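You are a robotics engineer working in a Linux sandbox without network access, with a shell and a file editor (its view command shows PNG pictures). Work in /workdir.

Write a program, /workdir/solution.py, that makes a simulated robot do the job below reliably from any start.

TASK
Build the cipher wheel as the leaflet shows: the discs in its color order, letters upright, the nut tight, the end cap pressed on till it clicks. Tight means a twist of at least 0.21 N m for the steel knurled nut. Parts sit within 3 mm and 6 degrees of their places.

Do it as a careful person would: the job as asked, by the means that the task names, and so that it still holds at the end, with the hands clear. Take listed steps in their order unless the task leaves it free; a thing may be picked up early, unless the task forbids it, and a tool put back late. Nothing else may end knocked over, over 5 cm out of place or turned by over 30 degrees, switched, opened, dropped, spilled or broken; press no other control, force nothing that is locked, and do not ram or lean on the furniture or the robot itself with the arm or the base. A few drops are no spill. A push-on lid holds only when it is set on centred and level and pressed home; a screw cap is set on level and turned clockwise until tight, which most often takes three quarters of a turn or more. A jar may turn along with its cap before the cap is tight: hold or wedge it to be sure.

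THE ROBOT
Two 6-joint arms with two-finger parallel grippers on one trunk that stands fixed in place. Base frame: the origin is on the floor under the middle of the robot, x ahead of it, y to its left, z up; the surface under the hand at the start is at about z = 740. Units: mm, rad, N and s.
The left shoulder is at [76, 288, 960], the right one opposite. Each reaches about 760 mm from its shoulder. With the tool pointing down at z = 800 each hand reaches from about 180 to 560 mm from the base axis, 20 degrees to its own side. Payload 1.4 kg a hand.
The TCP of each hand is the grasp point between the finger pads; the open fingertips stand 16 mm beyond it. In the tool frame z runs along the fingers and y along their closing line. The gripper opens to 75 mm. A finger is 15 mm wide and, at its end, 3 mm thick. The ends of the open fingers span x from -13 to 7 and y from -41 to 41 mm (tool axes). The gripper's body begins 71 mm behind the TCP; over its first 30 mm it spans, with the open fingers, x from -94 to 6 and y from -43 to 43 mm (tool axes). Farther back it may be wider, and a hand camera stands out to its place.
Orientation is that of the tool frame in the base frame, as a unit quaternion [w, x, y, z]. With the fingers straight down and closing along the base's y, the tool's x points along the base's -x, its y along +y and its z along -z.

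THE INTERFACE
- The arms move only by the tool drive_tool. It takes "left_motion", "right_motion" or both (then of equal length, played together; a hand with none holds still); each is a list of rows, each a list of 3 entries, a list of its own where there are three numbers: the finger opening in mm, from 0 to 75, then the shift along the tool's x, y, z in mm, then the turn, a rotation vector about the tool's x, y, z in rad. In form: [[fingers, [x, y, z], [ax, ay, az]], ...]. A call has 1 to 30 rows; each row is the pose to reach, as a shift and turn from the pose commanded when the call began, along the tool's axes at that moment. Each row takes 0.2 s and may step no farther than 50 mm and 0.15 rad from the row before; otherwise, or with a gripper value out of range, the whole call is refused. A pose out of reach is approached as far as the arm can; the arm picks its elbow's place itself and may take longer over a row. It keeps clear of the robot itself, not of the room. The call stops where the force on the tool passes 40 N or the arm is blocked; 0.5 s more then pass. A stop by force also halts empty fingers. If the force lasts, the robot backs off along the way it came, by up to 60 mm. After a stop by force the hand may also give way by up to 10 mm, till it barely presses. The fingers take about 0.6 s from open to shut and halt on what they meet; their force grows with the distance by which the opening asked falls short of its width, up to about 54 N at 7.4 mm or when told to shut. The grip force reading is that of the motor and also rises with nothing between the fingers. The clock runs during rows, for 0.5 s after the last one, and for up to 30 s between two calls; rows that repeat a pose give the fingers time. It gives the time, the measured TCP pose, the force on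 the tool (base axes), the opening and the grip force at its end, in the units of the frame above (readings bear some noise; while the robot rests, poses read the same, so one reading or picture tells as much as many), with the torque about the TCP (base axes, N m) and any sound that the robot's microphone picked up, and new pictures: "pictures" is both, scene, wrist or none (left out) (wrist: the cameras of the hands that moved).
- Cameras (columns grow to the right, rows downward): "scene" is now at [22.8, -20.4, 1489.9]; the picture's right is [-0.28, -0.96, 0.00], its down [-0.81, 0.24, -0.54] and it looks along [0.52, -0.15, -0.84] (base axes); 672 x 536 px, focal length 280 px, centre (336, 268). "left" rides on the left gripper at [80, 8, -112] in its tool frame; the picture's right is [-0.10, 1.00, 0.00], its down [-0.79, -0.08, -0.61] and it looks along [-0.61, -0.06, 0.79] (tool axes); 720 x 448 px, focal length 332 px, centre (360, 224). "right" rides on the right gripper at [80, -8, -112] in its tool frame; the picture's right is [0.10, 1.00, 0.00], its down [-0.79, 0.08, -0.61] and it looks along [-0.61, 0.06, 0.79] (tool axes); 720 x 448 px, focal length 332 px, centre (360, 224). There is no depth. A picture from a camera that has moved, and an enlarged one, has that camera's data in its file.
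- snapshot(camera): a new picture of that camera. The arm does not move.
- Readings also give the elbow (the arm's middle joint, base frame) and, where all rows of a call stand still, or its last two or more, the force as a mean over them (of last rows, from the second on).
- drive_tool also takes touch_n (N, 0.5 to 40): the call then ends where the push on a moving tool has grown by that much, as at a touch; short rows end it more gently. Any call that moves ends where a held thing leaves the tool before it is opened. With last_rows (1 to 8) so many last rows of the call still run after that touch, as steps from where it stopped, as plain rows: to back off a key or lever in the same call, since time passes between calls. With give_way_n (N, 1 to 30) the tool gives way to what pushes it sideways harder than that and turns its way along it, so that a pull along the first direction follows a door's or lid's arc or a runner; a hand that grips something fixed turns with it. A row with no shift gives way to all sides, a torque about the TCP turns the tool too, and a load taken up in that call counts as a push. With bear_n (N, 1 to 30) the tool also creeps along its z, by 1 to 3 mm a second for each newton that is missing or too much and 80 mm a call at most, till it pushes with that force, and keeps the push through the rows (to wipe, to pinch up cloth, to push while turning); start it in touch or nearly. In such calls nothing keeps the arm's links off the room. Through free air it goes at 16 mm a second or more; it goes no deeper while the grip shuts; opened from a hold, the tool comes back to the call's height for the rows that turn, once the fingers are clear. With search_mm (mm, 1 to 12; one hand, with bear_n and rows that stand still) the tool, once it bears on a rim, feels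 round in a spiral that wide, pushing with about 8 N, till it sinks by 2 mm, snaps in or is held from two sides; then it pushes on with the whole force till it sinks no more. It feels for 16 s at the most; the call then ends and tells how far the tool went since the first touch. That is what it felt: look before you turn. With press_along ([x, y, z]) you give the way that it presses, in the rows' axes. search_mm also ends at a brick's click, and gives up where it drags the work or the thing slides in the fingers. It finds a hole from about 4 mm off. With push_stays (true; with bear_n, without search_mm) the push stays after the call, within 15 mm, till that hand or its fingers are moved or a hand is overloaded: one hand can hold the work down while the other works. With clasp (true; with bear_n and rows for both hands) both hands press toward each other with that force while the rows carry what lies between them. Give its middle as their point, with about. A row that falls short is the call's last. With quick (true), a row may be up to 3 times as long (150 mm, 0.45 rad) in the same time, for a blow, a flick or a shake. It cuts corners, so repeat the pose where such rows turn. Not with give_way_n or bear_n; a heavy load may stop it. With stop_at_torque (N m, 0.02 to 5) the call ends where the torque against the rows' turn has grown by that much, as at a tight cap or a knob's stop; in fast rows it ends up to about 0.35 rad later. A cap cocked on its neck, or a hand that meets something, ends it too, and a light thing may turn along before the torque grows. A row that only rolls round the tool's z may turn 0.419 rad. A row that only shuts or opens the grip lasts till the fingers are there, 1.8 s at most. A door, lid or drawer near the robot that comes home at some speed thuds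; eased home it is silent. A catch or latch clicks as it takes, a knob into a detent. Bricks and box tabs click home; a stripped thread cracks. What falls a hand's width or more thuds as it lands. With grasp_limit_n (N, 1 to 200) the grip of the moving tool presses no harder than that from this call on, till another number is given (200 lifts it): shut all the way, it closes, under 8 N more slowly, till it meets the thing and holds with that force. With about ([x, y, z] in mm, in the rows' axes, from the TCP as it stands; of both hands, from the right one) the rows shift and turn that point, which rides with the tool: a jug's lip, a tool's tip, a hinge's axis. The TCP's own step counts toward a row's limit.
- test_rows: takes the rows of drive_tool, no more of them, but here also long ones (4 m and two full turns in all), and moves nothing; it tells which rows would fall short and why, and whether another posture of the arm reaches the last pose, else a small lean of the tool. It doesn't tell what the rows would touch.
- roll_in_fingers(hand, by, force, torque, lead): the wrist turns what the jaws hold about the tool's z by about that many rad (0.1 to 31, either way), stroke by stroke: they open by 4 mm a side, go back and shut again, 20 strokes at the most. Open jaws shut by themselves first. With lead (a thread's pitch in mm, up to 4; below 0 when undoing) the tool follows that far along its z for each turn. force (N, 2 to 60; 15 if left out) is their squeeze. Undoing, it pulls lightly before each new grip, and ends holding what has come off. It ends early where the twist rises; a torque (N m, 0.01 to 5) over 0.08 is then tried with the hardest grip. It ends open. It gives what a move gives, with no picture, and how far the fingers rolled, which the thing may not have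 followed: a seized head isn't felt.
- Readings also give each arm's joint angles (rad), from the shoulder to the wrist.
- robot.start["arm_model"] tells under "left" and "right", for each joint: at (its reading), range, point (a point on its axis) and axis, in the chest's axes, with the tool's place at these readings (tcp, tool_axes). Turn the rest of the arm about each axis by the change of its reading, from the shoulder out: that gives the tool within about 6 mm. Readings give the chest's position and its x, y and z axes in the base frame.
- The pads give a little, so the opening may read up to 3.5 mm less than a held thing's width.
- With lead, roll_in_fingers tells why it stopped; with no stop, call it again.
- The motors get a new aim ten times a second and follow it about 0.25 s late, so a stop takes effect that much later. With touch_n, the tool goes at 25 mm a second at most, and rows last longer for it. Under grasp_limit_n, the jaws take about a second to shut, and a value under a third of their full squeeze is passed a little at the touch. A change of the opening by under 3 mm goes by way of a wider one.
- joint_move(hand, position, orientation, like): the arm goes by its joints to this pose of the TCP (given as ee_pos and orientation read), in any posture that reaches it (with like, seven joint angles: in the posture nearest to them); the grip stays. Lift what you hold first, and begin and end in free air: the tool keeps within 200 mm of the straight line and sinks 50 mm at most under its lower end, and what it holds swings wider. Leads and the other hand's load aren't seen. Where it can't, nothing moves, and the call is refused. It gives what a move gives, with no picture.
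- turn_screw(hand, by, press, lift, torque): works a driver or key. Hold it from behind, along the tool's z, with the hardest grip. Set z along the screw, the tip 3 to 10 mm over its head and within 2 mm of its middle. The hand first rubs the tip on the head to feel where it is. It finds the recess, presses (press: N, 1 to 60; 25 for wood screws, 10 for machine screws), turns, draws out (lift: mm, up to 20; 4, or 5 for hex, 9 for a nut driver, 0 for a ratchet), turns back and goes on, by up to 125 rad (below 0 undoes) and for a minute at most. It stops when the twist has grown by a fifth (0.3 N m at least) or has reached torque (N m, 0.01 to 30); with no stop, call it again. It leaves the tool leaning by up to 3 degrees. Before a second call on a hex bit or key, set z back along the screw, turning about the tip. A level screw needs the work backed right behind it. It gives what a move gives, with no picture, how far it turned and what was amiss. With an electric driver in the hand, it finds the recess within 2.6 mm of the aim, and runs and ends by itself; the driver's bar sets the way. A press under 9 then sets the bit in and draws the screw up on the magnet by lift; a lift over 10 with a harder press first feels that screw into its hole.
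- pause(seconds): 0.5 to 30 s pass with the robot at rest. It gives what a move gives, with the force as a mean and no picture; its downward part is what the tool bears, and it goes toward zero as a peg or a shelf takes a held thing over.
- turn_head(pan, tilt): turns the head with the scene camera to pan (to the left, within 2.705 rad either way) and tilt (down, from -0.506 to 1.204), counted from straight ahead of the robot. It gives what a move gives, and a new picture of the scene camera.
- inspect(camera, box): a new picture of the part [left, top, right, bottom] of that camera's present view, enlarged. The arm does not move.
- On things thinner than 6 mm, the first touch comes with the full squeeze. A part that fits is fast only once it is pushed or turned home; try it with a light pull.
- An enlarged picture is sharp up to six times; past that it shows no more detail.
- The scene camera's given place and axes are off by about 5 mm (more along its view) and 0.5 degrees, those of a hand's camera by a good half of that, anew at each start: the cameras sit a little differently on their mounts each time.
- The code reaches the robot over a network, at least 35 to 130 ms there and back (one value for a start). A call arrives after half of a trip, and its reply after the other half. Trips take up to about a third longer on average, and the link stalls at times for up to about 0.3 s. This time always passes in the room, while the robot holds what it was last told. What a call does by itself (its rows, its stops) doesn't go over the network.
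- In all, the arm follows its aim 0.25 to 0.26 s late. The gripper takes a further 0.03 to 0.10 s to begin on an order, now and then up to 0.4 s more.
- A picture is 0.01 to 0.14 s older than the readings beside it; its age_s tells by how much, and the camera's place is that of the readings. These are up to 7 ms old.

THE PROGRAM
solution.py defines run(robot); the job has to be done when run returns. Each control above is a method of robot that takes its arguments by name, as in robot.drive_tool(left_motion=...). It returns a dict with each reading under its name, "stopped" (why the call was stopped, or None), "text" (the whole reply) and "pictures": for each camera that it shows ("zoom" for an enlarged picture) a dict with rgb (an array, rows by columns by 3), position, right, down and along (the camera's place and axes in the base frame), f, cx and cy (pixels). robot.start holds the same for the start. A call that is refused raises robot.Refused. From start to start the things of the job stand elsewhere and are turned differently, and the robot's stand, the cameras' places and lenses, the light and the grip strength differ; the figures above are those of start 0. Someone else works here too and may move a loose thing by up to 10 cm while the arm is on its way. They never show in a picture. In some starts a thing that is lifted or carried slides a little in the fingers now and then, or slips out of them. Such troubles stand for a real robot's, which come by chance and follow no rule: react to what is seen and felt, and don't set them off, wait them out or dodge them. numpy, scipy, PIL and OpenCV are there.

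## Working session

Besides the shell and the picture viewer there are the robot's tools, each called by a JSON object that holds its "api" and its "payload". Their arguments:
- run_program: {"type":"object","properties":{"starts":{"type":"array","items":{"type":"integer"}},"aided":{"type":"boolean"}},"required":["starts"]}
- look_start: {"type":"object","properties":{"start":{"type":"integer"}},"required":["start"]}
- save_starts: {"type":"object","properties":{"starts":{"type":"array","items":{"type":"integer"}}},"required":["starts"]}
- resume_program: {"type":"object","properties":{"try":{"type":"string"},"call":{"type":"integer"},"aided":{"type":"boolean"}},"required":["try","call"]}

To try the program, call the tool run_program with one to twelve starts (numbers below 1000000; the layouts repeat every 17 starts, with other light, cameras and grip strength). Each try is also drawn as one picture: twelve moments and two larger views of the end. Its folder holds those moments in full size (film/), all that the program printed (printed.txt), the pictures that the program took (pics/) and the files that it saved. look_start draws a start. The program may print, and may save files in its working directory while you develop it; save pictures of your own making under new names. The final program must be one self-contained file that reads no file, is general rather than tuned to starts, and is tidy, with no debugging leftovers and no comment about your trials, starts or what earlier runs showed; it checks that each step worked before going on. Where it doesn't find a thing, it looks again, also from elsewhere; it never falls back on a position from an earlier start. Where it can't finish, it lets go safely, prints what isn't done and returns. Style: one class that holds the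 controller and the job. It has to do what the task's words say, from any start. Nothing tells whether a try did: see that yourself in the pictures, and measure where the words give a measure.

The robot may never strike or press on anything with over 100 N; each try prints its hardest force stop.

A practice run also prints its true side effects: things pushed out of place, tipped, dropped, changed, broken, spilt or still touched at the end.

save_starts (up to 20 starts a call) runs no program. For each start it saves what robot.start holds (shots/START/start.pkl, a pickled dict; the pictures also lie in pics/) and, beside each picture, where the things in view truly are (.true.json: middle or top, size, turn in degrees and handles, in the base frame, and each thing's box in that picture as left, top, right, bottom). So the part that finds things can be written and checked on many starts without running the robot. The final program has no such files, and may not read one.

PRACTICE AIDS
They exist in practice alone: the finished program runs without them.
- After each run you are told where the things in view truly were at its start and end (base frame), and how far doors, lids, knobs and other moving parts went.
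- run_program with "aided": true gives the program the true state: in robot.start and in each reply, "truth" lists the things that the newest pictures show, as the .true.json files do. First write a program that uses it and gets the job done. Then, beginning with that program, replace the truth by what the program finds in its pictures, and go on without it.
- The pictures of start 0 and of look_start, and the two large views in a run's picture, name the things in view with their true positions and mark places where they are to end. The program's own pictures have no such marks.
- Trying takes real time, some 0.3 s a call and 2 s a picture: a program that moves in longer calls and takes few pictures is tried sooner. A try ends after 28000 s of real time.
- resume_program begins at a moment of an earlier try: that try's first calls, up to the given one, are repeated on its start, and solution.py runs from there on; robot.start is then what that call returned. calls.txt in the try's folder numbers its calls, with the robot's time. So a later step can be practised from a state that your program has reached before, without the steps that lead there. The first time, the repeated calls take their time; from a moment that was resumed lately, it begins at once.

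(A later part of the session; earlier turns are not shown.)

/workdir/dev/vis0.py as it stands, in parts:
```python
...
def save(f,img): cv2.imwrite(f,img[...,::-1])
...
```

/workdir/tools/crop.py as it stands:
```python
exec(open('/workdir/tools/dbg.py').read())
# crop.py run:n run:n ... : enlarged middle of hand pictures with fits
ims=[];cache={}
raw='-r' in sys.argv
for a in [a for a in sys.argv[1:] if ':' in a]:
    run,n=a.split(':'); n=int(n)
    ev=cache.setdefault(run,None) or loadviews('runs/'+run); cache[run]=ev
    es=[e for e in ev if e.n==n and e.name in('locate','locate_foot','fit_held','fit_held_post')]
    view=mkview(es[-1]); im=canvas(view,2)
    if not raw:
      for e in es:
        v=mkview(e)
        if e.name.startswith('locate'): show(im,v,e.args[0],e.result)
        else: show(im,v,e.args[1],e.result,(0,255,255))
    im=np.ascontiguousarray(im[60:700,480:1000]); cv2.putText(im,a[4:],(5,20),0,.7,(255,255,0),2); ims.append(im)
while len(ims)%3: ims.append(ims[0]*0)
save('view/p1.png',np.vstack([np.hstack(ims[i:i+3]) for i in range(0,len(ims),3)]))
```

```bash
cd /workdir; sed -n 1,330p runs/034_start123/log.txt | grep -v search_table | sed -e 's/  */ /g' | cut -c1-165 | grep -v '^ *[0-9]* [0-9.]* *$' | awk 'NR<=130'
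```

```text
 0 0.0 == survey
 1 3.4 drive l 14 [155.9 439.6 950.2] gap 75.0 F [0.2, -1.4, -0.4] M [-0.02, 0.01, 0.02] 
 2 7.5 drive r 18 [ 223.4 -279.2 949.6] gap 75.3 F [1.2, 0.7, 0.1] M [0.02, 0.02, -0.01] 
 3 10.5 drive r 12 [ 156.7 -438.5 949.6] gap 75.3 F [-0.5, 1.0, 0.0] M [-0.04, 0.01, 0.03] 
 6 11.7 == get_ready
 6 11.7 - require foot
 6 11.7 - calibrate
 7 19.8 drive l 14 [356.1 130.9 915. ] gap 75.0 F [0.9, -0.2, 0.5] M [0.03, -0.01, -0.02] 
 7 19.8 fit_fingertips q 0.84 [-1. -3.6 -1.1] 0.1s
 7 19.8 locate green m 0.65 q 0.78 d [ 0.2 -14. -1.4] yaw -0.9 lean [0. 6.9] 0.8s
 7 19.8 locate_foot m 0.45 e 0.47 q 0.60 d [0.1 0.1 0.1] yaw -0.0 lean [-0.5 6.5] 0.4s
 7 19.8 lean [6.5 0.6 0.8] shift [ 1. -7. 4.8]
 8 24.3 drive l 13 [157.5 441.8 948.7] gap 75.0 F [0.7, 0.3, 0.1] M [0.01, -0.01, -0.04] 
 9 28.8 drive r 18 [330.6 -0.2 935.8] gap 75.3 F [-2.8, -1.2, -0.3] M [0.01, -0.05, 0.0] 
 10 29.9 drive r 3 [345.3 37.7 918.2] gap 75.3 F [-0.4, -0.7, -0.5] M [0.04, 0.0, -0.04] 
 10 29.9 fit_fingertips q 0.90 [ 0.4 -3.8 -1.7] 0.1s
 10 29.9 locate green m 0.66 q 0.74 d [ 1.4 11.2 7.8] yaw 1.8 lean [-1.6 -2. ] 0.7s
 10 29.9 locate_foot m 0.65 e 0.65 q 0.77 d [-0.1 -0.1 0.1] yaw 0.1 lean [-1.3 -2.2] 0.5s
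 10 29.9 lean [-2.2 1.4 -1.9] shift [ 0.3 -2.8 -3.7]
 10 29.9 == survey
 11 35.7 drive r 18 [ 157.4 -440. 950.1] gap 75.3 F [0.3, -0.7, 0.1] M [-0.02, 0.01, -0.03] 
 14 36.7 - require foot
 14 36.7 - require post holder
 14 36.7 - require bridge
 14 36.7 - require blue disc
 14 36.7 - require yellow disc
 14 36.7 - require red disc
 14 36.7 - require white disc
 14 36.7 - require purple disc
 14 36.7 - require orange disc
 14 36.7 - require teal disc
 14 36.7 - require nut
 14 36.7 - require end cap
 14 36.7 site [400.2 106.9 740. ] from [400.2 106.9 740. ] []
 14 36.7 == add blue disc
 14 36.7 - require foot
 14 36.7 - has_landed_well blue disc
 14 36.7 - fetch blue disc
 14 36.7 - require blue disc
 14 36.7 plan left cost 3.9 tilt -5 take yaw 50
 15 46.4 drive l 19 [ 232.3 -104.6 803.1] gap 66.1 F [-1.1, -0.2, 0.4] M [0.01, 0.02, -0.01] 
 15 46.4 locate blue m 0.81 q 0.83 d [-0.3 -9.5 8.9] yaw 0.0 lean [-0.2 -0.5] 0.1s
 15 46.4 - grasp left blue disc
 16 47.5 drive l 2 [ 231.2 -111.4 780.4] gap 66.1 F [-1.0, 1.0, 0.3] M [0.0, 0.02, 0.01] 
 17 49.2 drive l 6 {'touch_n': 4} [ 230.6 -111.1 763. ] gap 66.1 F [0.8, -0.2, 1.2] M [0.02, 0.06, -0.01] TOUCH row 6 
 17 49.2 locate blue m 0.71 q 0.49 d [ 0.9 -5. -0.5] yaw -0.0 lean [ 0.2 -0.1] 0.1s
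 18 50.9 drive l 2 [ 233.2 -116.2 765.8] gap 46.5 F [-0.2, -0.3, 0.9] M [0.04, -0.01, 0.02] 
 19 52.3 drive l 4 [ 233.6 -117.4 793.3] gap 46.5 F [0.3, -1.7, -0.3] M [-0.02, 0.0, -0.01] 
 19 52.3 fit_held m 0.70 q 0.52 d [0.6 0. 0.5] rot [-0.4 -0.6 -0.2] 0.1s
 19 52.3 put yaw (-19, 0.9)
 19 52.3 - peek left blue disc
 20 56.3 drive l 15 [422.7 107.6 925.5] gap 46.5 F [-1.6, 0.8, 0.0] M [-0.02, 0.03, 0.03] 
 20 56.3 fit_held m 0.68 q 0.55 d [ 0.1 0.1 -0. ] rot [-0.1 -0.2 -0. ] 0.1s
 20 56.3 locate_foot m 0.41 e 0.44 q 0.54 d [-1.1 1.7 -5.6] yaw 0.4 lean [-1.8 -1. ] 0.3s
 20 56.3 OVER est [ 29.1 -5.1 164.1] true [ 22. 5. 160.] tilt 5 ERR [ 7.2 -10. 4.1]
 20 56.3 - line_up left blue disc
 21 58.1 drive l 4 [393. 112.8 907. ] gap 46.5 F [1.2, -0.8, 0.2] M [0.0, 0.0, 0.01] 
 21 58.1 fit_held m 0.67 q 0.53 d [0. 0.1 0.1] rot [-0.1 -0.2 -0. ] 0.1s
 21 58.1 locate_foot m 0.64 e 0.65 q 0.81 d [ 1.5 -2.7 -0.6] yaw -0.0 lean [-0. -0.1] 0.1s
 21 58.1 OVER est [ -1.7 3.4 146.1] true [ -8. 12. 141.] tilt 6 ERR [ 6.3 -8.6 5.1]
 22 59.4 drive l 2 [394.7 108.3 908.2] gap 46.5 F [-2.2, 0.7, -0.3] M [-0.03, 0.02, -0.06] 
 22 59.4 fit_held m 0.69 q 0.55 d [0. 0.1 0.1] rot [-0.1 -0.2 -0. ] 0.1s
 22 59.4 locate_foot m 0.60 e 0.62 q 0.72 d [-0.8 0.7 -1. ] yaw -0.1 lean [-0. -0.1] 0.1s
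 22 59.4 OVER est [ 1. -1.5 148.3] true [ -5. 7. 143.] tilt 6 ERR [ 6. -8.5 5.3]
 23 60.6 drive l 2 [393.7 109.6 907.8] gap 46.5 F [1.4, -0.2, -0.2] M [0.0, 0.02, -0.02] 
 23 60.6 fit_held m 0.66 q 0.52 d [0. 0.1 0.1] rot [-0.1 -0.2 -0. ] 0.1s
 23 60.6 locate_foot m 0.63 e 0.63 q 0.74 d [0.6 0.5 0.8] yaw 0.2 lean [-0. -0.1] 0.1s
 23 60.6 OVER est [ -0.7 -0.5 147.2] true [ -7. 8. 142.] tilt 6 ERR [ 6.4 -8.5 5.2]
 23 60.6 - lower_in left blue disc
 24 62.0 drive l 17 {'touch_n': 5} [393. 108.8 903.2] gap 46.5 F [-0.4, 0.7, -0.9] M [-0.01, 0.01, -0.02] TOUCH row 3 
 25 63.0 drive l 16 {'touch_n': 9} [392.8 109.1 903. ] gap 46.5 F [-0.5, 0.3, 0.4] M [0.02, 0.02, 0.02] TOUCH row 2 
 26 63.0 fit_held m 0.67 q 0.51 d [0.1 0.1 0.1] rot [-0.1 -0.2 -0. ] 0.1s
 26 63.0 locate_foot m 0.64 e 0.65 q 0.77 d [ 0.4 -0.9 -0.2] yaw 0.1 lean [-0. -0.2] 0.1s
 26 63.0 OVER est [ -1.9 0.4 142.6] true [ -8. 8. 137.] tilt 6 ERR [ 6.2 -7.5 5.6]
 26 63.0 depth error [-0.9 0.5 2.1]
 27 64.2 drive l 2 [393.2 109.2 909.8] gap 46.5 F [0.1, 0.5, -0.8] M [-0.02, -0.01, -0.04] 
 27 64.2 - line_up left blue disc
 28 65.1 drive l 2 [393.3 109.4 909.9] gap 46.5 F [1.1, -0.2, -0.5] M [0.01, 0.01, -0.02] 
 28 65.1 fit_held m 0.69 q 0.54 d [0.1 0.1 0.1] rot [-0.1 -0.2 -0. ] 0.1s
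 28 65.1 locate_foot m 0.63 e 0.65 q 0.77 d [-0.4 0.8 0.6] yaw 0.0 lean [-0. -0.2] 0.1s
 28 65.1 OVER est [ -0.8 0.4 148.9] true [ -7. 8. 144.] tilt 6 ERR [ 6.2 -7.5 4.9]
 28 65.1 - lower_in left blue disc
 29 66.6 drive l 17 {'touch_n': 5} [393. 109.2 904.1] gap 46.5 F [-1.2, 0.7, 0.1] M [0.01, 0.03, 0.01] TOUCH row 4 
 30 67.7 drive l 16 {'touch_n': 9} [392.3 109.7 902.5] gap 46.5 F [-3.0, 0.5, 0.0] M [0.0, -0.01, 0.02] TOUCH row 3 
 31 67.7 fit_held m 0.68 q 0.51 d [0. 0.1 0.1] rot [-0.1 -0.2 -0. ] 0.1s
 31 67.7 locate_foot m 0.64 e 0.67 q 0.78 d [ 0.5 -0.4 -0.7] yaw -0.0 lean [-0. -0.1] 0.1s
 31 67.7 OVER est [ -2.3 1.5 142.1] true [ -9. 8. 137.] tilt 6 ERR [ 6.7 -6.4 5.1]
 31 67.7 depth error [-0.7 0.4 1.6]
 32 68.9 drive l 2 [393.1 109.4 907.9] gap 46.5 F [-0.3, 1.1, -0.3] M [0.0, -0.01, 0.02] 
 32 68.9 - line_up left blue disc
 33 69.9 drive l 2 [397.2 108.5 909.9] gap 46.5 F [-1.2, 0.3, -0.1] M [-0.01, -0.02, -0.01] 
 33 69.9 fit_held m 0.68 q 0.53 d [0. 0.1 0. ] rot [-0.1 -0.2 -0. ] 0.1s
 33 69.9 locate_foot m 0.62 e 0.63 q 0.78 d [-1. 1. 0.4] yaw 0.1 lean [ 0. -0.2] 0.1s
 33 69.9 OVER est [ 3.6 -0.2 149.2] true [ -3. 7. 144.] tilt 7 ERR [ 6.6 -7.1 5.2]
 34 71.0 drive l 2 [395. 109.3 908.5] gap 46.5 F [1.3, 0.1, 0.4] M [-0.01, -0.02, 0.01] 
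 34 71.0 fit_held m 0.67 q 0.54 d [0. 0.1 0.1] rot [-0.1 -0.2 -0. ] 0.1s
 34 71.0 locate_foot m 0.64 e 0.65 q 0.80 d [ 1.1 -0.5 0.3] yaw -0.2 lean [-0. -0.2] 0.1s
 34 71.0 OVER est [ 0.3 1.7 147.4] true [ -6. 8. 142.] tilt 6 ERR [ 6.4 -6.2 5.4]
 35 72.1 drive l 2 [398.1 108.1 910. ] gap 46.5 F [1.3, 0.3, 0.6] M [-0.01, 0.03, -0.01] 
 35 72.1 fit_held m 0.68 q 0.52 d [0. 0.1 0. ] rot [-0.1 -0.2 -0. ] 0.1s
 35 72.1 locate_foot m 0.63 e 0.63 q 0.79 d [-0.6 0.4 -0.2] yaw 0.1 lean [ 0.1 -0.1] 0.1s
 35 72.1 OVER est [ 3.9 0.2 149.1] true [ -3. 6. 144.] tilt 7 ERR [ 6.9 -5.6 5.1]
 36 73.3 drive l 2 [395.6 108.9 908.3] gap 46.5 F [1.1, -0.2, 0.5] M [0.04, 0.03, 0.02] 
 36 73.3 fit_held m 0.67 q 0.54 d [0. 0.1 0.1] rot [-0.1 -0.2 -0. ] 0.1s
 36 73.3 locate_foot m 0.64 e 0.64 q 0.80 d [ 0.5 -0.4 0.4] yaw -0.1 lean [-0. -0.1] 0.1s
 36 73.3 OVER est [ 0.8 1.9 147. ] true [ -5. 7. 142.] tilt 6 ERR [ 5.8 -5. 5. ]
 37 74.4 drive l 2 [397.5 107.3 909.7] gap 46.5 F [-1.4, 0.7, -0.2] M [0.0, 0.0, 0.01] 
 37 74.4 fit_held m 0.68 q 0.52 d [0. 0.1 0. ] rot [-0.1 -0.2 -0. ] 0.1s
 37 74.4 locate_foot m 0.63 e 0.64 q 0.80 d [-0.9 -0.5 -0.6] yaw 0.0 lean [ 0.1 -0.1] 0.1s
 37 74.4 OVER est [ 3.5 0.8 149. ] true [ -3. 6. 144.] tilt 7 ERR [ 6.4 -5. 5. ]
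 37 74.4 - lower_in left blue disc
 38 75.8 drive l 17 {'touch_n': 5} [397.2 106.9 903.9] gap 46.5 F [-2.0, 0.2, 0.0] M [0.03, 0.03, -0.01] TOUCH row 4 
 39 76.9 drive l 16 {'touch_n': 9} [397.2 107. 903.5] gap 46.5 F [-1.7, 0.7, 1.2] M [0.01, 0.01, -0.02] TOUCH row 3 
 40 76.9 fit_held m 0.69 q 0.55 d [0. 0.1 0.1] rot [-0.1 -0.2 -0. ] 0.1s
 40 76.9 locate_foot m 0.61 e 0.64 q 0.81 d [ 0.3 -0.6 -0.4] yaw -0.0 lean [ 0.1 -0.1] 0.1s
 40 76.9 OVER est [ 2.6 1.3 143.1] true [ -4. 6. 138.] tilt 7 ERR [ 6.6 -4.5 5.1]
 40 76.9 depth error [-1.1 0.7 2.6]
 41 78.1 drive l 2 [397.4 106.7 910.4] gap 46.5 F [-0.7, 0.8, -1.2] M [0.02, -0.04, 0.01] 
 41 78.1 - line_up left blue disc
 42 79.3 drive l 3 [390.9 106.4 909.1] gap 46.5 F [1.6, -0.6, 0.9] M [-0.02, -0.01, 0.0] 
 42 79.3 fit_held m 0.63 q 0.51 d [0. 0.1 0. ] rot [-0.1 -0.2 -0. ] 0.1s
 42 79.3 locate_foot m 0.62 e 0.63 q 0.77 d [-0.6 0.8 0.5] yaw -0.0 lean [-0. -0.1] 0.1s
 42 79.3 OVER est [ -3.1 0.7 148.3] true [ -9. 6. 143.] tilt 6 ERR [ 6. -5.3 5.3]
 43 80.4 drive l 2 [389. 106.6 908.6] gap 46.5 F [0.5, -0.7, -0.8] M [0.0, 0.04, -0.02] 
 43 80.4 fit_held m 0.65 q 0.50 d [0.1 0.1 0. ] rot [-0.1 -0.2 -0. ] 0.1s
 43 80.4 locate_foot m 0.61 e 0.63 q 0.81 d [ 0.4 -0.5 0.1] yaw -0.1 lean [ 0. -0.] 0.1s
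 43 80.4 OVER est [ -5.4 1.4 147.7] true [-11. 6. 143.] tilt 6 ERR [ 5.6 -4.6 4.7]
 44 81.6 drive l 2 [390.9 106.7 909.9] gap 46.5 F [-1.8, 1.4, 0.2] M [-0.03, -0.01, 0.03] 
 44 81.6 fit_held m 0.63 q 0.52 d [0. 0.1 0. ] rot [-0.1 -0.2 -0. ] 0.1s
 44 81.6 locate_foot m 0.62 e 0.62 q 0.76 d [-0.4 2. -0.6] yaw 0.3 lean [-0. -0.1] 0.1s
```

```bash
cd /workdir; cat src/b_vision.py
```

```text
# ---------------------------------------------------------------- geometry

def turned(vector):
    return Rotation.from_rotvec(vector).as_matrix()


def unit(vectors):
    return vectors / np.maximum(np.linalg.norm(vectors, axis=-1, keepdims=True), 1e-9)


def wrapped(angle, period=2 * math.pi):
    return (angle + period / 2) % period - period / 2


def grid(*axes):
    return np.stack(np.meshgrid(*axes, indexing="ij"), -1).reshape(-1, len(axes)).astype(float)


def spread(half, step):
    return np.arange(-(half // step), half // step + 1) * float(step)


def shortfall(values, wanted):
    return np.maximum(1 - values / wanted, 0) ** 2


def frame(origin, yaw=0.0, axes=None):
    return SimpleNamespace(origin=np.array(origin, float), axes=turned(yaw * UP) if axes is None else axes)


def to_world(place, points):
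    return place.origin + np.asarray(points, float) @ place.axes.T


def to_local(place, points):
    return (np.asarray(points, float) - place.origin) @ place.axes


def placed_in(place, inner):
    """The place of something that is given in another place's axes."""
    return frame(to_world(place, inner.origin), axes=place.axes @ inner.axes)


def seen_from(place, other):
    return frame(to_local(place, other.origin), axes=place.axes.T @ other.axes)


def yaw_of(place):
    return math.atan2(-place.axes[0, 1], place.axes[1, 1])


def lean_of(place):
    return math.acos(min(place.axes[2, 2], 1.0))


def moved(solids, height, x=0.0):
    return [s._replace(low=s.low + height, high=s.high + height, x=s.x + x) for s in solids]


def box_distance(*excess):
    """Signed distance from a box, given how far the points lie outside it along each axis."""
    outside = np.sqrt(sum(np.maximum(e, 0) ** 2 for e in excess))
    return outside + np.minimum(np.maximum.reduce(excess), 0)


def solid_distance(solid, points):
    x, y, z = points[..., 0] - solid.x, points[..., 1], points[..., 2]
    height = np.maximum(solid.low - z, z - solid.high)
    if len(solid.size) == 2:
        return box_distance(abs(x) - solid.size[0], abs(y) - solid.size[1], height)
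    bevel = np.where(z > (solid.low + solid.high) / 2, solid.bevel[1], solid.bevel[0])
    return box_distance(np.hypot(x, y) - solid.size[0] + bevel, height + bevel) - bevel


def circle(x, z, radius, angles=np.linspace(0, 2 * math.pi, 49)):
    return np.stack(np.broadcast_arrays(x + radius * np.cos(angles), radius * np.sin(angles), z), -1)


def outline(solid, z):
    if len(solid.size) == 1:
        return [circle(solid.x, z, solid.size[0])]
    a, b = solid.size
    corners = np.array([[a, b, z], [-a, b, z], [-a, -b, z], [a, -b, z], [a, b, z]]) + [solid.x, 0, 0]
    return [corners[i:i + 2] for i in range(4)]


def along(lines, spacing):
    """Evenly spaced points on the lines, and the lines' directions there."""
    points, tangents = [], []
    for line in lines:
        run = np.r_[0, np.cumsum(np.linalg.norm(np.diff(line, axis=0), axis=1))]
        count = max(2 if len(line) == 2 else 7, round(run[-1] / spacing))
        at = (np.arange(count) + 0.5) * run[-1] / count
        before, after = (np.stack([np.interp(at + d, run, c) for c in line.T], -1) for d in (-0.2, 0.2))
        points.append((before + after) / 2)
        tangents.append(unit(after - before))
    return np.vstack(points), np.vstack(tangents)


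def edge_lines(solid, eye):
    """The lines on which a solid shows edges to the eye; with no eye, those of its top face."""
    holes = [circle(solid.x + x, solid.high, radius) for x, radius in solid.holes]
    if eye is None:
        return outline(solid, solid.high - solid.bevel[1]) + holes
    if len(solid.size) == 2:
        top, bottom = outline(solid, solid.high), outline(solid, solid.low)
        return top + bottom + holes + [np.array([a[0], b[0]]) for a, b in zip(top, bottom)]
    radius, (lower, upper) = solid.size[0], solid.bevel
    towards, distance = math.atan2(eye[1], eye[0] - solid.x), math.hypot(eye[1], eye[0] - solid.x)
    half = math.acos(min(radius / max(distance, 1e-3), 0.99))
    near, far = towards + np.linspace(-half, half, 25), towards + np.linspace(half, 2 * math.pi - half, 25)
    lines = [circle(solid.x, np.array([solid.low + lower, solid.high - upper]), radius, a) for a in near[[0, -1]]]
    for angles, z, bevel in ((near, solid.low + lower, lower), (far, solid.high - upper, upper)):
        slope = np.arctan2(radius - distance * np.cos(angles - towards), eye[2] - z)
        lines.append(circle(solid.x, z + bevel * np.sin(slope), radius - bevel + bevel * np.cos(slope), angles))
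    if upper < radius / 2:
        lines.append(circle(solid.x, solid.high - upper, radius, near))
    seams = np.linspace(solid.low, solid.high, len(solid.bands) + 1)[1:-1]
    return lines + holes + [circle(solid.x, z, radius, near) for z in seams]


def unhidden(points, eye, solids):
    rays = np.float32(points[:, None] + unit(eye - points)[:, None] * np.r_[1:12:1.5, 12:150:4][:, None])
    return np.all([solid_distance(solid, rays).min(1) > -0.25 for solid in solids], axis=0)


def face_points(solid):
    """Points of a solid that show its colour."""
    if len(solid.size) == 2:
        return grid(np.linspace(-0.85, 0.85, 6) * solid.size[0] + solid.x,
                    np.array([-0.6, 0.6]) * solid.size[1], [solid.high])
    if solid.holes:
        return circle(solid.x, solid.high, 0.62 * solid.size[0], np.arange(10) * math.pi / 5)
    return grid([solid.x], [0], np.linspace(0.7 * solid.low + 0.3 * solid.high, solid.high - 3, 6))


def surface_points(solids, spacing=7.0):
    points = []
    for solid in solids:
        ring = along(outline(solid, 0), min(spacing, solid.size[0]))[0]
        points += [ring + z * UP for z in np.arange(solid.high, solid.low, -spacing)]
        points.append((ring + [solid.x, 0, 0])[::2] / 2 + solid.high * UP)
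    return np.vstack(points)


# ---------------------------------------------------------------- pictures

def make_view(picture):
    """A picture with its camera, its colours and the direction of its edges.

    clear marks the pixels that can be used; screens lists (solids, place) of things that may hide others.
    """
    left, _, right = np.linalg.svd(np.array([picture["right"], picture["down"], picture["along"]], float).T)
    rgb = np.asarray(picture["rgb"], np.float32) / 255
    lab = cv2.GaussianBlur(cv2.cvtColor(rgb, cv2.COLOR_RGB2Lab), (0, 0), 0.7)
    gx, gy = cv2.Sobel(lab, cv2.CV_32F, 1, 0) / 8, cv2.Sobel(lab, cv2.CV_32F, 0, 1) / 8
    xx, yy, xy = (gx * gx).sum(2), (gy * gy).sum(2), (gx * gy).sum(2)
    contrast = np.sqrt(xx + yy) + 1e-3
    grain = np.dstack([xx - yy, 2 * xy]) / (contrast * (contrast + 2.5))[..., None]
    return SimpleNamespace(
        origin=np.array(picture["position"], float), axes=left @ right, focal=picture["f"],
        centre=np.array([picture["cx"], picture["cy"]]) - 0.5, rgb=rgb, lab=lab, contrast=contrast,
        hsv=cv2.cvtColor(cv2.GaussianBlur(rgb, (0, 0), 1.0), cv2.COLOR_RGB2HSV), grain=grain,
        clear=np.pad(np.ones(np.subtract(contrast.shape, 4), np.uint8), 2), screens=[])


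def project(view, points, shifts=None):
    """The pixels of the points; with shifts, one row of them for each shift."""
    local = to_local(view, points)
    if shifts is not None:
        local = (shifts @ view.axes).astype(np.float32)[:, None] + local.astype(np.float32)
    return view.centre.astype(local.dtype) + local[..., :2] * (view.focal / np.maximum(local[..., 2:], 1.0))


def on_level(view, pixels, z):
    rays = np.c_[(np.asarray(pixels, float) - view.centre) / view.focal, np.ones(len(pixels))] @ view.axes.T
    return view.origin + rays * (z - view.origin[2]) / np.minimum(rays[:, 2:], -0.05)


def pixels_at(image, pixels):
    """The image's values at the nearest pixels, and zero outside it."""
    shape, count = pixels.shape[:-1], pixels.size // 2
    rows = np.resize(pixels.astype(np.float32, copy=False), (count // 1024 + 1, 1024, 2))
    values = cv2.remap(image, rows, None, cv2.INTER_NEAREST)
    return values.reshape(-1, *image.shape[2:])[:count].reshape(shape + image.shape[2:])


def paint_hull(image, view, points, value, margin=0):
    hull = cv2.convexHull(np.clip(project(view, points), -5000, 5000).astype(np.int32))
    cv2.fillConvexPoly(image, hull, value)
    if margin:
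        cv2.polylines(image, [hull], True, value, 2 * margin)


def colour_match(hsv, colour):
    """How well the pixels fit the colour, from 0 to 1. Glare pales a colour and turns warm hues toward yellow."""
    hue, tolerance, least, most, darkest, brightest = COLOURS[colour]
    hues, saturations, values = np.moveaxis(hsv, -1, 0)
    glare = np.clip((values - 0.94) / 0.04, 0, 1)
    hues, paled = hues - glare * np.interp(hues, [10, 40, 62, 70], [0, 10, 10, 0]), 1 - 0.6 * glare
    excess = np.maximum.reduce([
        (abs(wrapped(hues - hue, 360)) - tolerance) / 5,
        (least * paled - saturations) / 0.1, (saturations - most * (1 if least else paled)) / 0.1,
        (darkest - values) / 0.05, (values - brightest) / 0.1])
    return np.clip(1 - excess, 0, 1)


def edge_match(view, grain, points, tangents, shifts=np.zeros((1, 3))):
    """For each shift, how well the points lie on edges that run along their tangents, from -1 to 1."""
    pixels = project(view, points, shifts)
    du, dv = np.moveaxis(project(view, points + tangents, shifts) - pixels, -1, 0)
    found = pixels_at(grain, pixels)
    return ((found[..., 0] * (dv * dv - du * du) - found[..., 1] * 2 * du * dv) / (du * du + dv * dv + 1e-9)).mean(1)


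def past_stand(eyes, points):
    """How far in front of the robot's stand the lines of sight pass."""
    share = np.clip((STAND_TOP - points[..., 2]) / np.maximum(eyes[..., 2] - points[..., 2], 1), 0, 1)
    return points[..., 0] + share * (eyes[..., 0] - points[..., 0]) - STAND_FRONT


def in_sight(view, points):
    seen = (pixels_at(view.clear, project(view, points)) > 0) & (past_stand(view.origin, points) > 3)
    for solids, place in view.screens:
        seen &= unhidden(to_local(place, points), to_local(place, view.origin), solids)
    return seen


def visible_edges(view, solids, place, pixel_spacing):
    """Points and tangents of the edges in view, and the share of them that lies in the clear picture."""
    eye = to_local(place, view.origin)
    spacing = pixel_spacing * np.linalg.norm(eye - solids[0].high * UP) / view.focal
    points, tangents = along([line for solid in solids for line in edge_lines(solid, eye)], spacing)
    facing = unhidden(points, eye, solids)
    keep = facing & in_sight(view, to_world(place, points))
    return points[keep], tangents[keep], keep.sum() / max(facing.sum(), 1)


def shown_colour(view, solid, place):
    """How well the solid shows its colour; below zero for a disc that plainly shows another disc's."""
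    points = to_world(place, face_points(solid))
    hsv = pixels_at(view.hsv, project(view, points[in_sight(view, points)]))
    if not len(hsv):
        return 0.0
    rivals = DISC_ORDER if solid.size == DISC.size else [solid.colour]
    scores = {colour: colour_match(hsv, colour).mean() for colour in rivals}
    return max(3 * scores[solid.colour] - 2 * max(scores.values()), -0.5)


def scan(view, solids, origins, yaws, count, apart, axes=np.eye(3), blur=2.0, top_only=False, least_colour=0.0):
    """The places, among all origins and yaws, at which the solids match the picture best."""
    if not len(origins):
        return []
    grain = cv2.GaussianBlur(view.grain, (0, 0), blur) * view.clear[..., None]
    shade = (colour_match(view.hsv, solids[0].colour) * view.clear).astype(np.float32)
    scores = np.zeros((len(yaws), len(origins)))
    for score, yaw in zip(scores, yaws):
        place = frame(origins.mean(0), axes=axes @ turned(yaw * UP))
        if top_only:
            points, tangents = along(edge_lines(solids[0], None), sum(solids[0].size) / 6)
        else:
            points, tangents, _ = visible_edges(view, solids, place, 4)
            keep = slice(None, None, len(points) // 300 + 1)
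            points, tangents = points[keep], tangents[keep]
        if not len(points):
            continue
        colour = pixels_at(shade, project(view, face_points(solids[0]) @ place.axes.T, origins)).mean(1)
        likely = colour >= least_colour
        if likely.any():
            score[likely] = 0.3 * colour[likely] + edge_match(
                view, grain, points @ place.axes.T, tangents @ place.axes.T, origins[likely])
    places, best = [], scores.max(0)
    while len(places) < count and best.max() > 0:
        k = best.argmax()
        places.append(frame(origins[k], axes=axes @ turned(yaws[scores[:, k].argmax()] * UP)))
        best[np.linalg.norm(origins - origins[k], axis=1) < apart] = 0
    return places


def nearest_edges(view, pixels, normals, width):
    """The offset along each normal to the likeliest edge, and how far that edge can be trusted."""
    steps = np.arange(-math.ceil(2.5 * width) - 2, math.ceil(2.5 * width) + 2.1, 0.5)
    at = (pixels[:, None] + normals[:, None] * steps[:, None]).astype(np.float32)
    values = cv2.remap(view.lab, at[..., 0], at[..., 1], cv2.INTER_LINEAR, borderMode=cv2.BORDER_REPLICATE)
    slope, steps = np.linalg.norm(values[:, 4:] - values[:, :-4], axis=2), steps[2:-2]
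    before, here, after = slope[:, :-2], slope[:, 1:-1], slope[:, 2:]
    trust = here ** 2 / (here ** 2 + 36) * (here >= before) * (here > after) * pixels_at(view.clear, at[:, 3:-3])
    best = np.argmax(trust * here ** 0.3 * np.exp(-(steps[1:-1] / (2 * width)) ** 2), axis=1)
    before, here, after, trust = (a[np.arange(len(best)), best] for a in (before, here, after, trust))
    return steps[1:-1][best] + 0.25 * (before - after) / np.minimum(before - 2 * here + after, -1e-6), trust


def fit_edges(view, edges, guess, doubt, start, widths, pivot=None, doubt_axes=np.eye(3)):
    """Moves a model from start until its edges lie on the picture's.

    doubt holds how far the guess may be off: three shifts, and three turns about the pivot, along
    doubt_axes. The result carries its share of matched edges as quality.
    """
    doubt = np.array(doubt, float)
    pivot = np.zeros(3) if pivot is None else to_local(guess, pivot)
    place = frame(start.origin, axes=start.axes)
    place.quality = 0.0
    for width in widths if len(edges[0]) >= 8 else ():
        points, tangents, centre = to_world(place, edges[0]), edges[1] @ place.axes.T, to_world(place, pivot)
        pixels, depth = project(view, points), to_local(view, points)[:, 2:]
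        normals = unit(project(view, points + 0.1 * tangents) - pixels)[:, ::-1] * [1, -1]
        offsets, trust = nearest_edges(view, pixels, normals, width)
        pull = np.c_[normals * view.focal, -(normals * (pixels - view.centre)).sum(1)] / depth @ view.axes.T
        jacobian = np.c_[pull @ doubt_axes, np.cross(points - centre, pull) @ doubt_axes] * doubt
        so_far = np.r_[(centre - to_world(guess, pivot)) @ doubt_axes,
                       Rotation.from_matrix(place.axes @ guess.axes.T).as_rotvec() @ doubt_axes] / doubt
        step = np.zeros(6)
        for scale in (1.5, 1, 0.7, 0.5, 0.5, 0.5):
            weights = trust / (1 + ((offsets - jacobian @ step) / (scale * width)) ** 2) ** 2 / width ** 2
            information = jacobian.T @ (jacobian * weights[:, None]) + np.eye(6)
            step = np.linalg.solve(information, jacobian.T @ (weights * offsets) - so_far)
        place.axes = turned(doubt_axes @ (step * doubt)[3:]) @ place.axes
        place.origin = centre + doubt_axes @ (step * doubt)[:3] - place.axes @ pivot
        place.quality = float(np.mean(trust * (abs(offsets - jacobian @ step) < 1)))
    return place


def fit_solids(view, solids, guess, doubt, start, **options):
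    """Fits the solids coarsely, then finely. The result tells how well its edges fit, and with colours, as match."""
    place = start
    for widths in ((3, 2, 1.4), (1.4, 1, 1)):
        points, tangents, share = visible_edges(view, solids, place, 3)
        place = fit_edges(view, (points, tangents), guess, doubt, place, widths, **options)
    place.edges = place.match = 0.0
    if place.quality:
        place.edges = edge_match(view, view.grain, to_world(place, points), tangents @ place.axes.T)[0]
        colours = np.mean([shown_colour(view, solid, place) for solid in solids if solid.colour])
        place.match = place.edges * (0.4 + 0.6 * colours) * min(1, 0.3 + 1.2 * share)
    return place
```

```bash
cd /workdir; python3 tools/crop.py 034_start123:15 034_start123:17 034_start123:19 034_start123:23 2>&1 | tail -3; grep -h 'fit_held ' runs/034_start12[0-4]/log.txt | awk '{print $7}' | sort -n | awk '{a[NR]=$1} END{print a[int(NR*0.05)],a[int(NR*.25)],a[int(NR/2)],a[int(NR*.75)]}'
```

```text
0.50 0.57 0.68 0.74
```

View /workdir/view/p1.png

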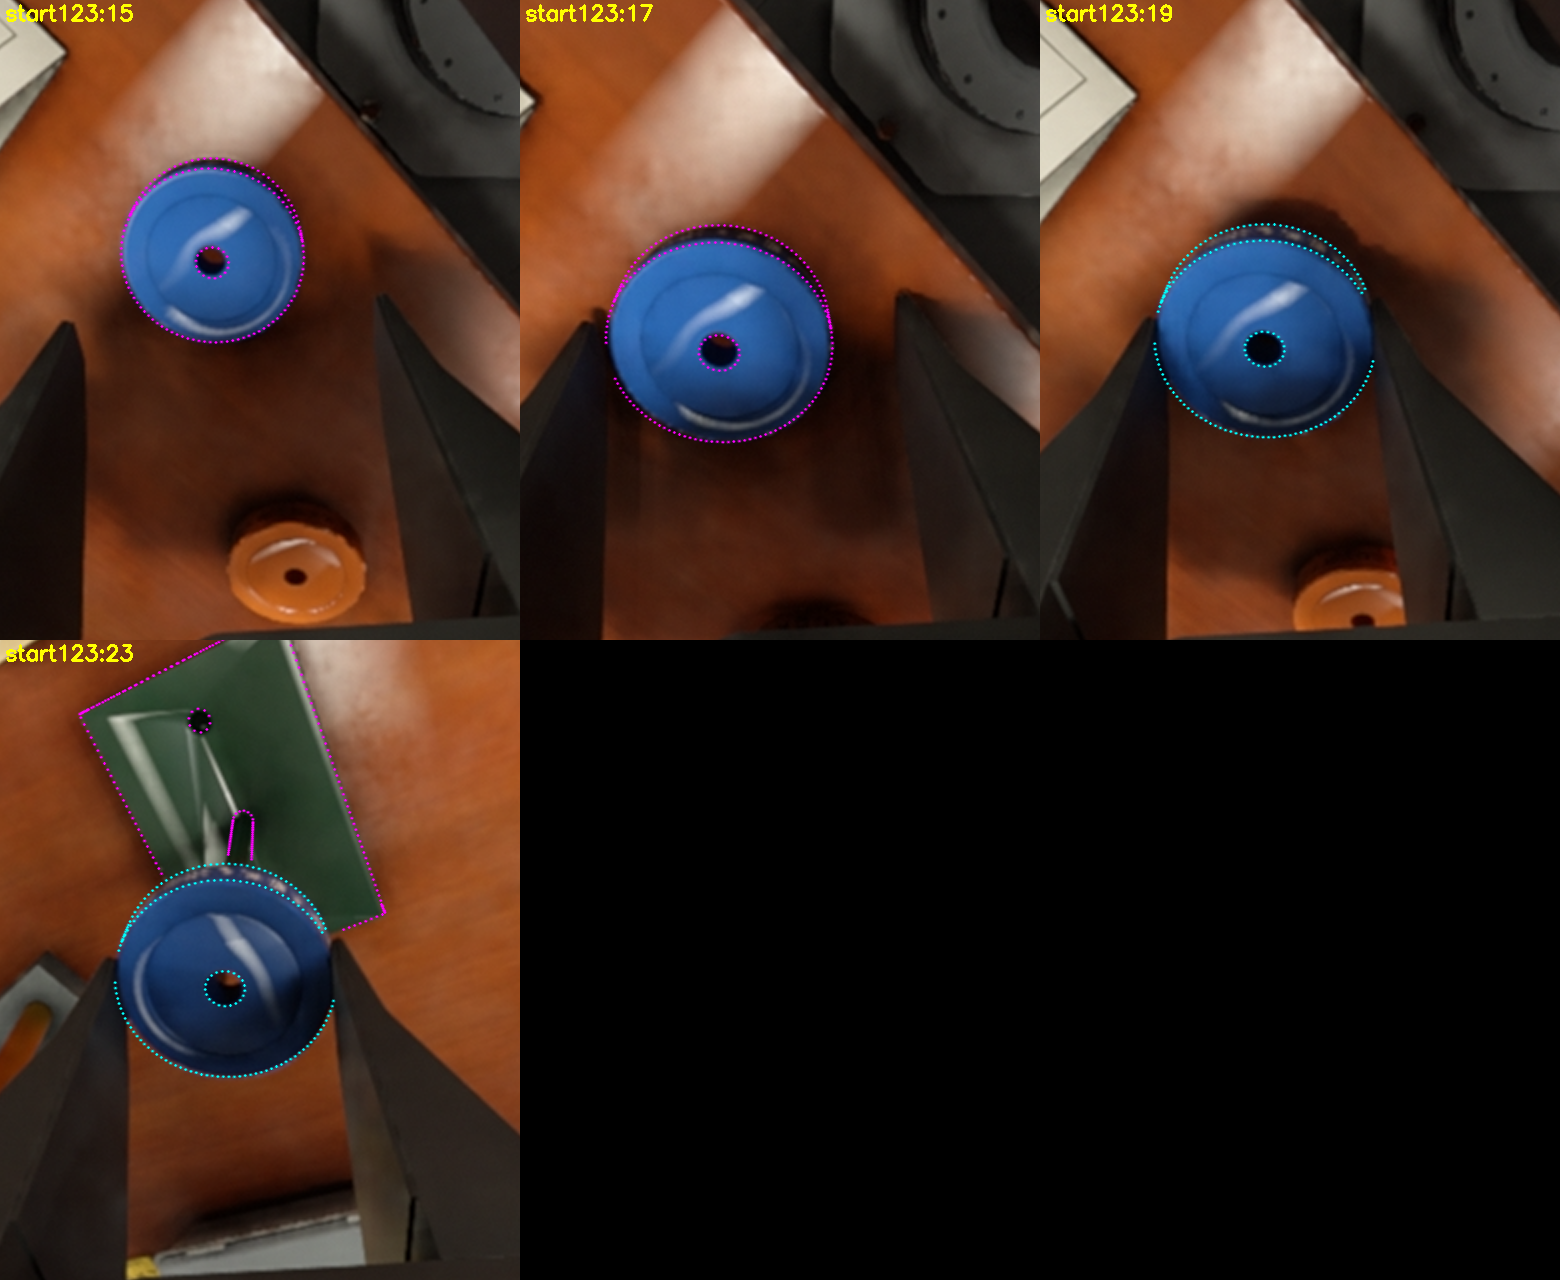

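```bash
cd /workdir; python3 tools/crop.py 034_start123:7 034_start123:20 034_start123:10 2>&1 | tail -3; cp view/p1.png view/p2.png; python3 tools/crop.py -r 034_start123:7 034_start123:20 034_start123:10; python3 -c "
from PIL import Image
a=Image.open('view/p2.png');b=Image.open('view/p1.png');c=Image.new('RGB',(a.width,a.height+b.height));c.paste(a,(0,0));c.paste(b,(0,a.height));c.save('view/p1.png')"; cat src/c_find.py
```

```text
# ---------------------------------------------------------------- finding things

def table_mask(view):
    """Pixels of bare table: wide, smooth regions in the table's main colour, glare and shade included."""
    middle = pixels_at(view.hsv, project(view, grid(np.arange(380, 640, 8), spread(320, 8), [TABLE])))
    hue, saturation = np.median(middle[:, :2], axis=0)
    wood = (abs(wrapped(view.hsv[..., 0] - hue, 360)) < 11) & (view.hsv[..., 1] > 0.5 * saturation)
    regions, count = ndimage.label(view.contrast < 1.6 + 0.035 * view.lab[..., 0])
    index = np.arange(count + 1)
    good = (np.bincount(regions.ravel()) > 1200) & (ndimage.mean(wood, regions, index) > 0.6) & (index > 0)
    table = ndimage.binary_dilation(good[regions], iterations=3, mask=wood | good[regions])
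    return ndimage.binary_closing(table, iterations=2).astype(np.uint8)


def table_outline(view, table):
    """The table's convex outline, as rows (a, b, c) with a x + b y + c <= 0 inside.

    Its legs look like its top, so its front edge is the line along which most of it begins.
    """
    rim = np.argwhere(table > ndimage.binary_erosion(table))[:, ::-1]
    xs, ys = np.arange(120, 460, 2), np.arange(-350, 450, 10)
    bare = pixels_at(table, project(view, grid(xs, ys, [TABLE]))).reshape(len(xs), len(ys))
    fronts, lines = np.where(bare.any(0), xs[bare.argmax(0)], np.inf), grid(spread(0.2, 0.005), xs)
    slope, offset = lines[shortfall(abs(lines[:, :1] * ys + lines[:, 1:] - fronts), 8).sum(1).argmax()]
    return np.vstack([ConvexHull(on_level(view, rim, TABLE)[:, :2]).equations, [-1, slope, offset]])


def depth_inside(outline_rows, points):
    return -(points[:, :2] @ outline_rows[:, :2].T + outline_rows[:, 2]).max(1)


def clutter_points(view, table, outline_rows):
    """Points on the highest things that could stand where the picture shows no bare table."""
    xs, ys, heights = np.arange(180, 800, 10), spread(700, 10), np.arange(0, 290, 12)
    ground = grid(xs, ys, [TABLE])
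    covered = pixels_at(1 - table, project(view, heights[:, None] * UP, ground))
    levels = (np.cumprod(covered, axis=1).sum(1) * (depth_inside(outline_rows, ground) > 4)).reshape(len(xs), len(ys))
    filled = levels[..., None] > np.arange(len(heights))
    i, j, k = np.nonzero(filled & ~ndimage.binary_erosion(filled))
    return np.c_[xs[i], ys[j], TABLE + heights[k]].astype(float)


def leaflet_points(view):
    """Points all over the leaflet, which is found by its printed leaf; none if that is not plain to see."""
    rise, half_length = LEAF.size[0] * math.sin(LEAF_SLOPE), LEAF.size[1] + 5
    origins = grid(np.arange(260, 640, 5), spread(700, 5), [TABLE + rise])
    white = cv2.blur(colour_match(view.hsv, LEAF.colour).astype(np.float32), (41, 41))
    origins = origins[pixels_at(white, project(view, origins)) > 0.6]
    slopes = turned(np.outer(spread(20, 2) * DEGREE, UP)) @ turned([0, -LEAF_SLOPE, 0])
    starts = [start for axes in slopes for start in scan(view, [LEAF], origins, [0.0], 1, 9, axes, 1.5, True, 0.4)]
    fits = [fit_solids(view, [LEAF], start, [5, 5, 1, 0.002, 0.002, 0.03], start) for start in starts]
    leaf = max(fits, key=lambda place: place.match, default=None)
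    if leaf is None or leaf.match < 0.45:
        return np.zeros((0, 3))
    front, ridge = to_world(leaf, np.outer([-1, 1], [LEAF.size[0], 0, 0]))
    prop = ridge - 2 * rise * UP + LEAF_PROP * unit(leaf.axes[:, 0] * [1, 1, 0])
    profile = np.vstack([ridge, along([np.array([front, ridge, prop, front])], 10)[0]])
    return (profile[:, None] + np.outer(np.linspace(-half_length, half_length, 44), leaf.axes[:, 1])).reshape(-1, 3)


def standing(seen, earlier):
    """The place seen, stood on the map's table; of two like ends, the same one stays in front as earlier."""
    yaw = yaw_of(earlier or seen)
    return frame([*seen.origin[:2], TABLE], yaw + wrapped(yaw_of(seen) - yaw, math.pi))


def sloping(seen):
    """The place of a round thing, spun about its axis so that its x runs down the slope."""
    x, y, _ = seen.axes[:, 2]
    return frame(seen.origin, axes=turned(math.atan2(y, x) * UP) @ turned([0, lean_of(seen), 0]))


def paint_solids(image, view, solids, place, value, margin):
    for solid in solids:
        paint_hull(image, view, to_world(place, np.vstack(outline(solid, solid.low) + outline(solid, solid.high))),
                   value, margin)


def is_angular(solids):
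    return len(solids[0].size) == 2


def search_table(view, solids, origins, count=6):
    """Candidates for a thing that stands on the table at one of the origins; a post may also lie there."""
    main = solids[0]
    if main is POST[0]:
        return search_post(view, origins)
    shade = (colour_match(view.hsv, main.colour) * view.clear).astype(np.float32)
    probe = circle(0, main.high, 0.75 * main.size[-1], np.arange(8) * math.pi / 4)
    origins = origins[pixels_at(shade, project(view, probe, origins)).mean(1) > 0.25]
    yaws, turn = (np.arange(0, 180, 6) * DEGREE, 0.1) if is_angular(solids) else ([0.0], 1e-4)
    places = scan(view, solids, origins, yaws, count, max(main.size[-1], 12), top_only=True, least_colour=0.25)
    return [fit_solids(view, solids, place, [4, 4, 1, 1e-4, 1e-4, turn], place) for place in places]


def search_post(view, origins):
    body = POST[0]
    top_view = Solid(0, body.size[0], ((body.high - body.low) / 2, body.size[0]), "gold")
    guesses = scan(view, POST, origins, [0.0], 2, 12)
    for box in search_table(view, [top_view], origins):
        axes = box.axes @ turned([0, math.pi / 2, 0])
        guesses.append(frame(to_world(box, top_view.high * UP) - axes @ POST_MIDDLE, axes=axes))
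    return [fit_solids(view, POST, guess, [4, 4, 1, 0.01, 0.01, 0.1], guess, pivot=to_world(guess, POST_MIDDLE))
            for guess in guesses]


def locate(view, solids, guess, reach, rise, lean):
    """The best fit of a thing within reach of its guessed place, and within rise of that height."""
    yaws = spread(8, 4) * DEGREE if is_angular(solids) else [0.0]
    turn = 0.1 if is_angular(solids) or lean_of(guess) > ASLANT else 1e-4
    origins = guess.origin + grid(spread(reach, 2.5), spread(reach, 2.5), spread(rise, 4))
    starts = [guess] + scan(view, solids, origins, yaws, 2 if reach < 10 else 3, 5, guess.axes)
    doubt = [reach, reach, rise, lean, lean, turn]
    fits = [fit_solids(view, solids, guess, doubt, start) for start in starts]
    return max(fits, key=lambda place: place.match / (1 + 3 * abs(wrapped(yaw_of(place) - yaw_of(guess)))))


def locate_foot(view, solids, guess, reach, rise, lean):
    """The best fit of the foot. Its many like edges call for starts at several leans toward the camera."""
    origins = guess.origin + grid(spread(reach, 2.5), spread(reach, 2.5), spread(rise, 4))
    leans, starts = np.outer(spread(2 * lean, 1.4 * DEGREE), unit(view.axes[:, 0] * [1, 1, 0])), [guess]
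    for axes in turned(leans) @ guess.axes:
        starts += scan(view, solids, origins, spread(8, 4) * DEGREE, 1 + 2 // len(leans), 5, axes, blur=1.3)
    fits = [fit_solids(view, solids, guess, [reach, reach, rise, lean, lean, 0.1], start) for start in starts]
    return max(fits, key=lambda place: place.edges / (1 + abs(wrapped(yaw_of(place) - yaw_of(guess)))))


def locate_fallen(view, solids, guess, reach):
    """The best fit of a thing that has been dropped: it may lie on others or lean on them."""
    if solids[0] is POST[0]:
        return locate_fallen_post(view, guess, reach)
    leans = np.vstack([np.zeros(3), circle(0, 0, 0.3, np.arange(6) * math.pi / 3)])
    fits = [locate(view, solids, frame(guess.origin, axes=turned(lean) @ guess.axes), reach, 16, 0.1) for lean in leans]
    return max(fits, key=lambda place: place.match - 0.25 * lean_of(place))


def locate_fallen_post(view, guess, reach):
    middle, leans = to_world(guess, POST_MIDDLE), grid(spread(0.3, 0.074), spread(0.3, 0.074), [0])
    middles = middle + grid(spread(reach, 2), spread(reach, 2), spread(16, 4))
    starts = [guess]
    for axes in guess.axes @ turned(leans[np.linalg.norm(leans, axis=1) < 0.31]):
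        lowest = middles[:, 2] - abs(axes[2, 2]) * POST_MIDDLE[2] - TABLE
        starts += scan(view, POST, middles[lowest > -2] - axes @ POST_MIDDLE, [0.0], 1, 5, axes, blur=1.3)
    starts.sort(key=lambda start: -showing(view, POST, start))
    fits = [fit_solids(view, POST, start, [3, 3, 2, 0.04, 0.04, 0.04], start, pivot=to_world(start, POST_MIDDLE))
            for start in [guess] + starts[:8]]
    return max(fits, key=lambda place: place.match - 0.25 * np.linalg.norm(place.axes[:, 2] - guess.axes[:, 2]))


def showing(view, solids, place):
    """How well the picture shows the edges of the solids at that place."""
    points, tangents, _ = visible_edges(view, solids, place, 2)
    if len(points) < 8:
        return 0.0
    grain = cv2.GaussianBlur(view.grain, (0, 0), 0.8)
    return edge_match(view, grain, to_world(place, points), tangents @ place.axes.T)[0]


def foot_solids(discs=(), posts=(), bridge=False, nut=None, cap=False):
    """The foot with what has been set on it; nut is the height of the nut's underside."""
    solids, top = [PLATE], PLATE_TOP + DISC_HEIGHT * len(discs)
    if discs:
        solids.append(DISC._replace(low=PLATE_TOP, high=top, colour=discs[-1], bands=tuple(discs)))
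    for x in posts:
        solids += moved(SET_POST, POST_SEAT, x)
    if bridge:
        solids += moved([BRIDGE], BRIDGE_SEAT)
        top = solids[-1].high
    if nut is not None:
        solids += moved([NUT._replace(colour=None)], nut)
        top = solids[-1].high
    for low, high in ((top, THREAD_BOTTOM), (max(top, THREAD_BOTTOM), THREAD_TOP)):
        if low < high:
            solids.append(Solid(low, high, (4,), None))
    solids.append(Solid(max(top, THREAD_TOP), AXLE_TOP, (2.9,), None, bevel=(0.0, 2.6)))
    return solids + (moved([CAP._replace(colour=None)], CAP_SEAT) if cap else [])


def holder_solids(slots):
    return [HOLDER] + [s for x in slots for s in moved(SET_POST, HOLDER.high - TENON, x)]


def hide_hand(view, tool, half_gap, front_only=False):
    """Marks the pixels that the hand covers; with front_only, those in front of what it holds."""
    pieces = [[(6, 0, 16), (6, 2.5, 16), (6, 8, -14), (6, 0, -14)],
              [(6, 0, -14), (6, 8, -14), (6, 24, -47), (6, 24, -66), (6, 0, -66)]]
    if not front_only:
        pieces[0] += [(-8, 0, 16), (-28, 0, -14)]
        pieces[1] += [(-28, 0, -14), (-70, 0, -66)]
    for sign in (-1, 1):
        for piece in pieces:
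            paint_hull(view.clear, view, to_world(tool, np.add(piece, [0, half_gap, 0]) * [1, sign, 1]), 0, 2)
    paint_hull(view.clear, view, to_world(tool, grid([-94, 8], [-60, 60], [-62, -100])), 0)


def fit_fingertips(view, tool, half_gap):
    """Where the picture shows the tool to be, judged by the outline of its fingertips."""
    tip = np.array([(6, 5.6, 0), (6, 2.8, 15.5), (6, 0.3, 15.5), (-8, 0.3, 15.5), (-25, 0.3, -10)]) + [0, half_gap, 0]
    edges = along([tip[i:i + 2] * [1, sign, 1] for i in range(4) for sign in (-1, 1)], 0.8)
    origins = to_world(tool, grid(*[spread(8, 1)] * 3))
    grain = cv2.GaussianBlur(view.grain, (0, 0), 1)
    best = edge_match(view, grain, edges[0] @ tool.axes.T, edges[1] @ tool.axes.T, origins).argmax()
    start = frame(origins[best], axes=tool.axes)
    return fit_edges(view, edges, tool, [3, 3, 3, 0.004, 0.004, 0.004], start, (2, 1.4, 1, 1))


def fit_held(view, tool, solids, guess, doubt):
    """Where the held part is: within doubt of the guess, unless it has plainly slid in the fingers."""
    options = {"pivot": to_world(tool, PAD), "doubt_axes": tool.axes}
    kept = fit_solids(view, solids, guess, doubt * np.array([1, 0.6, 0.7, 0.008, 0.015, 0.015]), guess, **options)
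    origins = guess.origin + grid(spread(10, 1.5), [0], spread(12, 1.5)) @ tool.axes.T
    fits = [fit_solids(view, solids, guess, [5, 0.6, 5, 0.01, 0.1, 0.015], start, **options)
            for start in [guess] + scan(view, solids, origins, [0.0], 2, 5, guess.axes, blur=1.5)]
    slid = max(fits, key=lambda place: place.match)
    kept.slid, slid.slid = False, True
    return slid if slid.match > 1.1 * kept.match + 0.08 else kept


def seek_post_ends(view, tool, guess):
    """The held post moved so that both its ends lie on the picture's; its long sides tell little of that."""
    body, axis, steps = POST[0], guess.axes[:, 2], spread(14, 0.25)
    across = unit(np.cross(tool.axes[:, 1], axis))
    grain = cv2.GaussianBlur(view.grain, (0, 0), 0.8)
    points, tangents, _ = visible_edges(view, POST, guess, 1)
    tangents, offsets, matches = tangents @ guess.axes.T, np.zeros(2), np.zeros(2)
    for k, height in enumerate((body.low, body.high)):
        end = (abs(points[:, 2] - height) < 12) & (abs(tangents @ tool.axes[:, 1]) > 0.5)
        if end.sum() < 6:
            continue
        rim, shifts = to_world(guess, points[end]), steps[:, None] * across
        scores = edge_match(view, grain, rim, tangents[end], shifts)
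        for by, weight in ((4, 0.5), (-4, -0.5)) if height == body.low else ():
            colours = pixels_at(view.hsv, project(view, rim + by * axis, shifts))
            scores += weight * colour_match(colours, body.colour).mean(1)
        scores /= 1 + (steps / 12) ** 2
        if scores.max() > 0.15:
            offsets[k], matches[k] = steps[scores.argmax()], scores.max()
    swing = turned(np.cross(axis, across) * (offsets[1] - offsets[0]) / (body.high - body.low))
    place = frame(guess.origin + offsets[0] * across, axes=swing @ guess.axes)
    place.origin -= body.low * (place.axes[:, 2] - axis)
    place.match, place.slid = matches.mean(), abs(offsets).max() > 6
    return place


def fit_held_post(view, tool, solids, guess, doubt):
    """Where a held post is, near the guess."""
    start, axis = seek_post_ends(view, tool, guess), guess.axes[:, 2]
    across = unit(np.cross(tool.axes[:, 1], axis))
    place = fit_edges(view, visible_edges(view, solids, start, 1.5)[:2], guess, [doubt, 0.6, 1.5, 0.01, 0.03, 0.01],
                      start, (1.4, 1, 1), to_world(tool, PAD), np.c_[across, np.cross(axis, across), axis])
    place.slid = start.slid
    return place


def find_swung_post(view, tool, before):
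    """Where a post is that may have swung far about the pads."""
    pad, down = to_world(tool, PAD), -before.axes[:, 2] @ tool.axes
    swings = turned(np.outer(np.arange(-100, 71, 10) * DEGREE - math.atan2(down[0], down[2]), tool.axes[:, 1]))
    places = [seek_post_ends(view, tool, frame(pad + swing @ (before.origin - pad), axes=swing @ before.axes))
              for swing in swings]
    return max(places, key=lambda place: showing(view, POST, place) + 0.5 * place.match)
```

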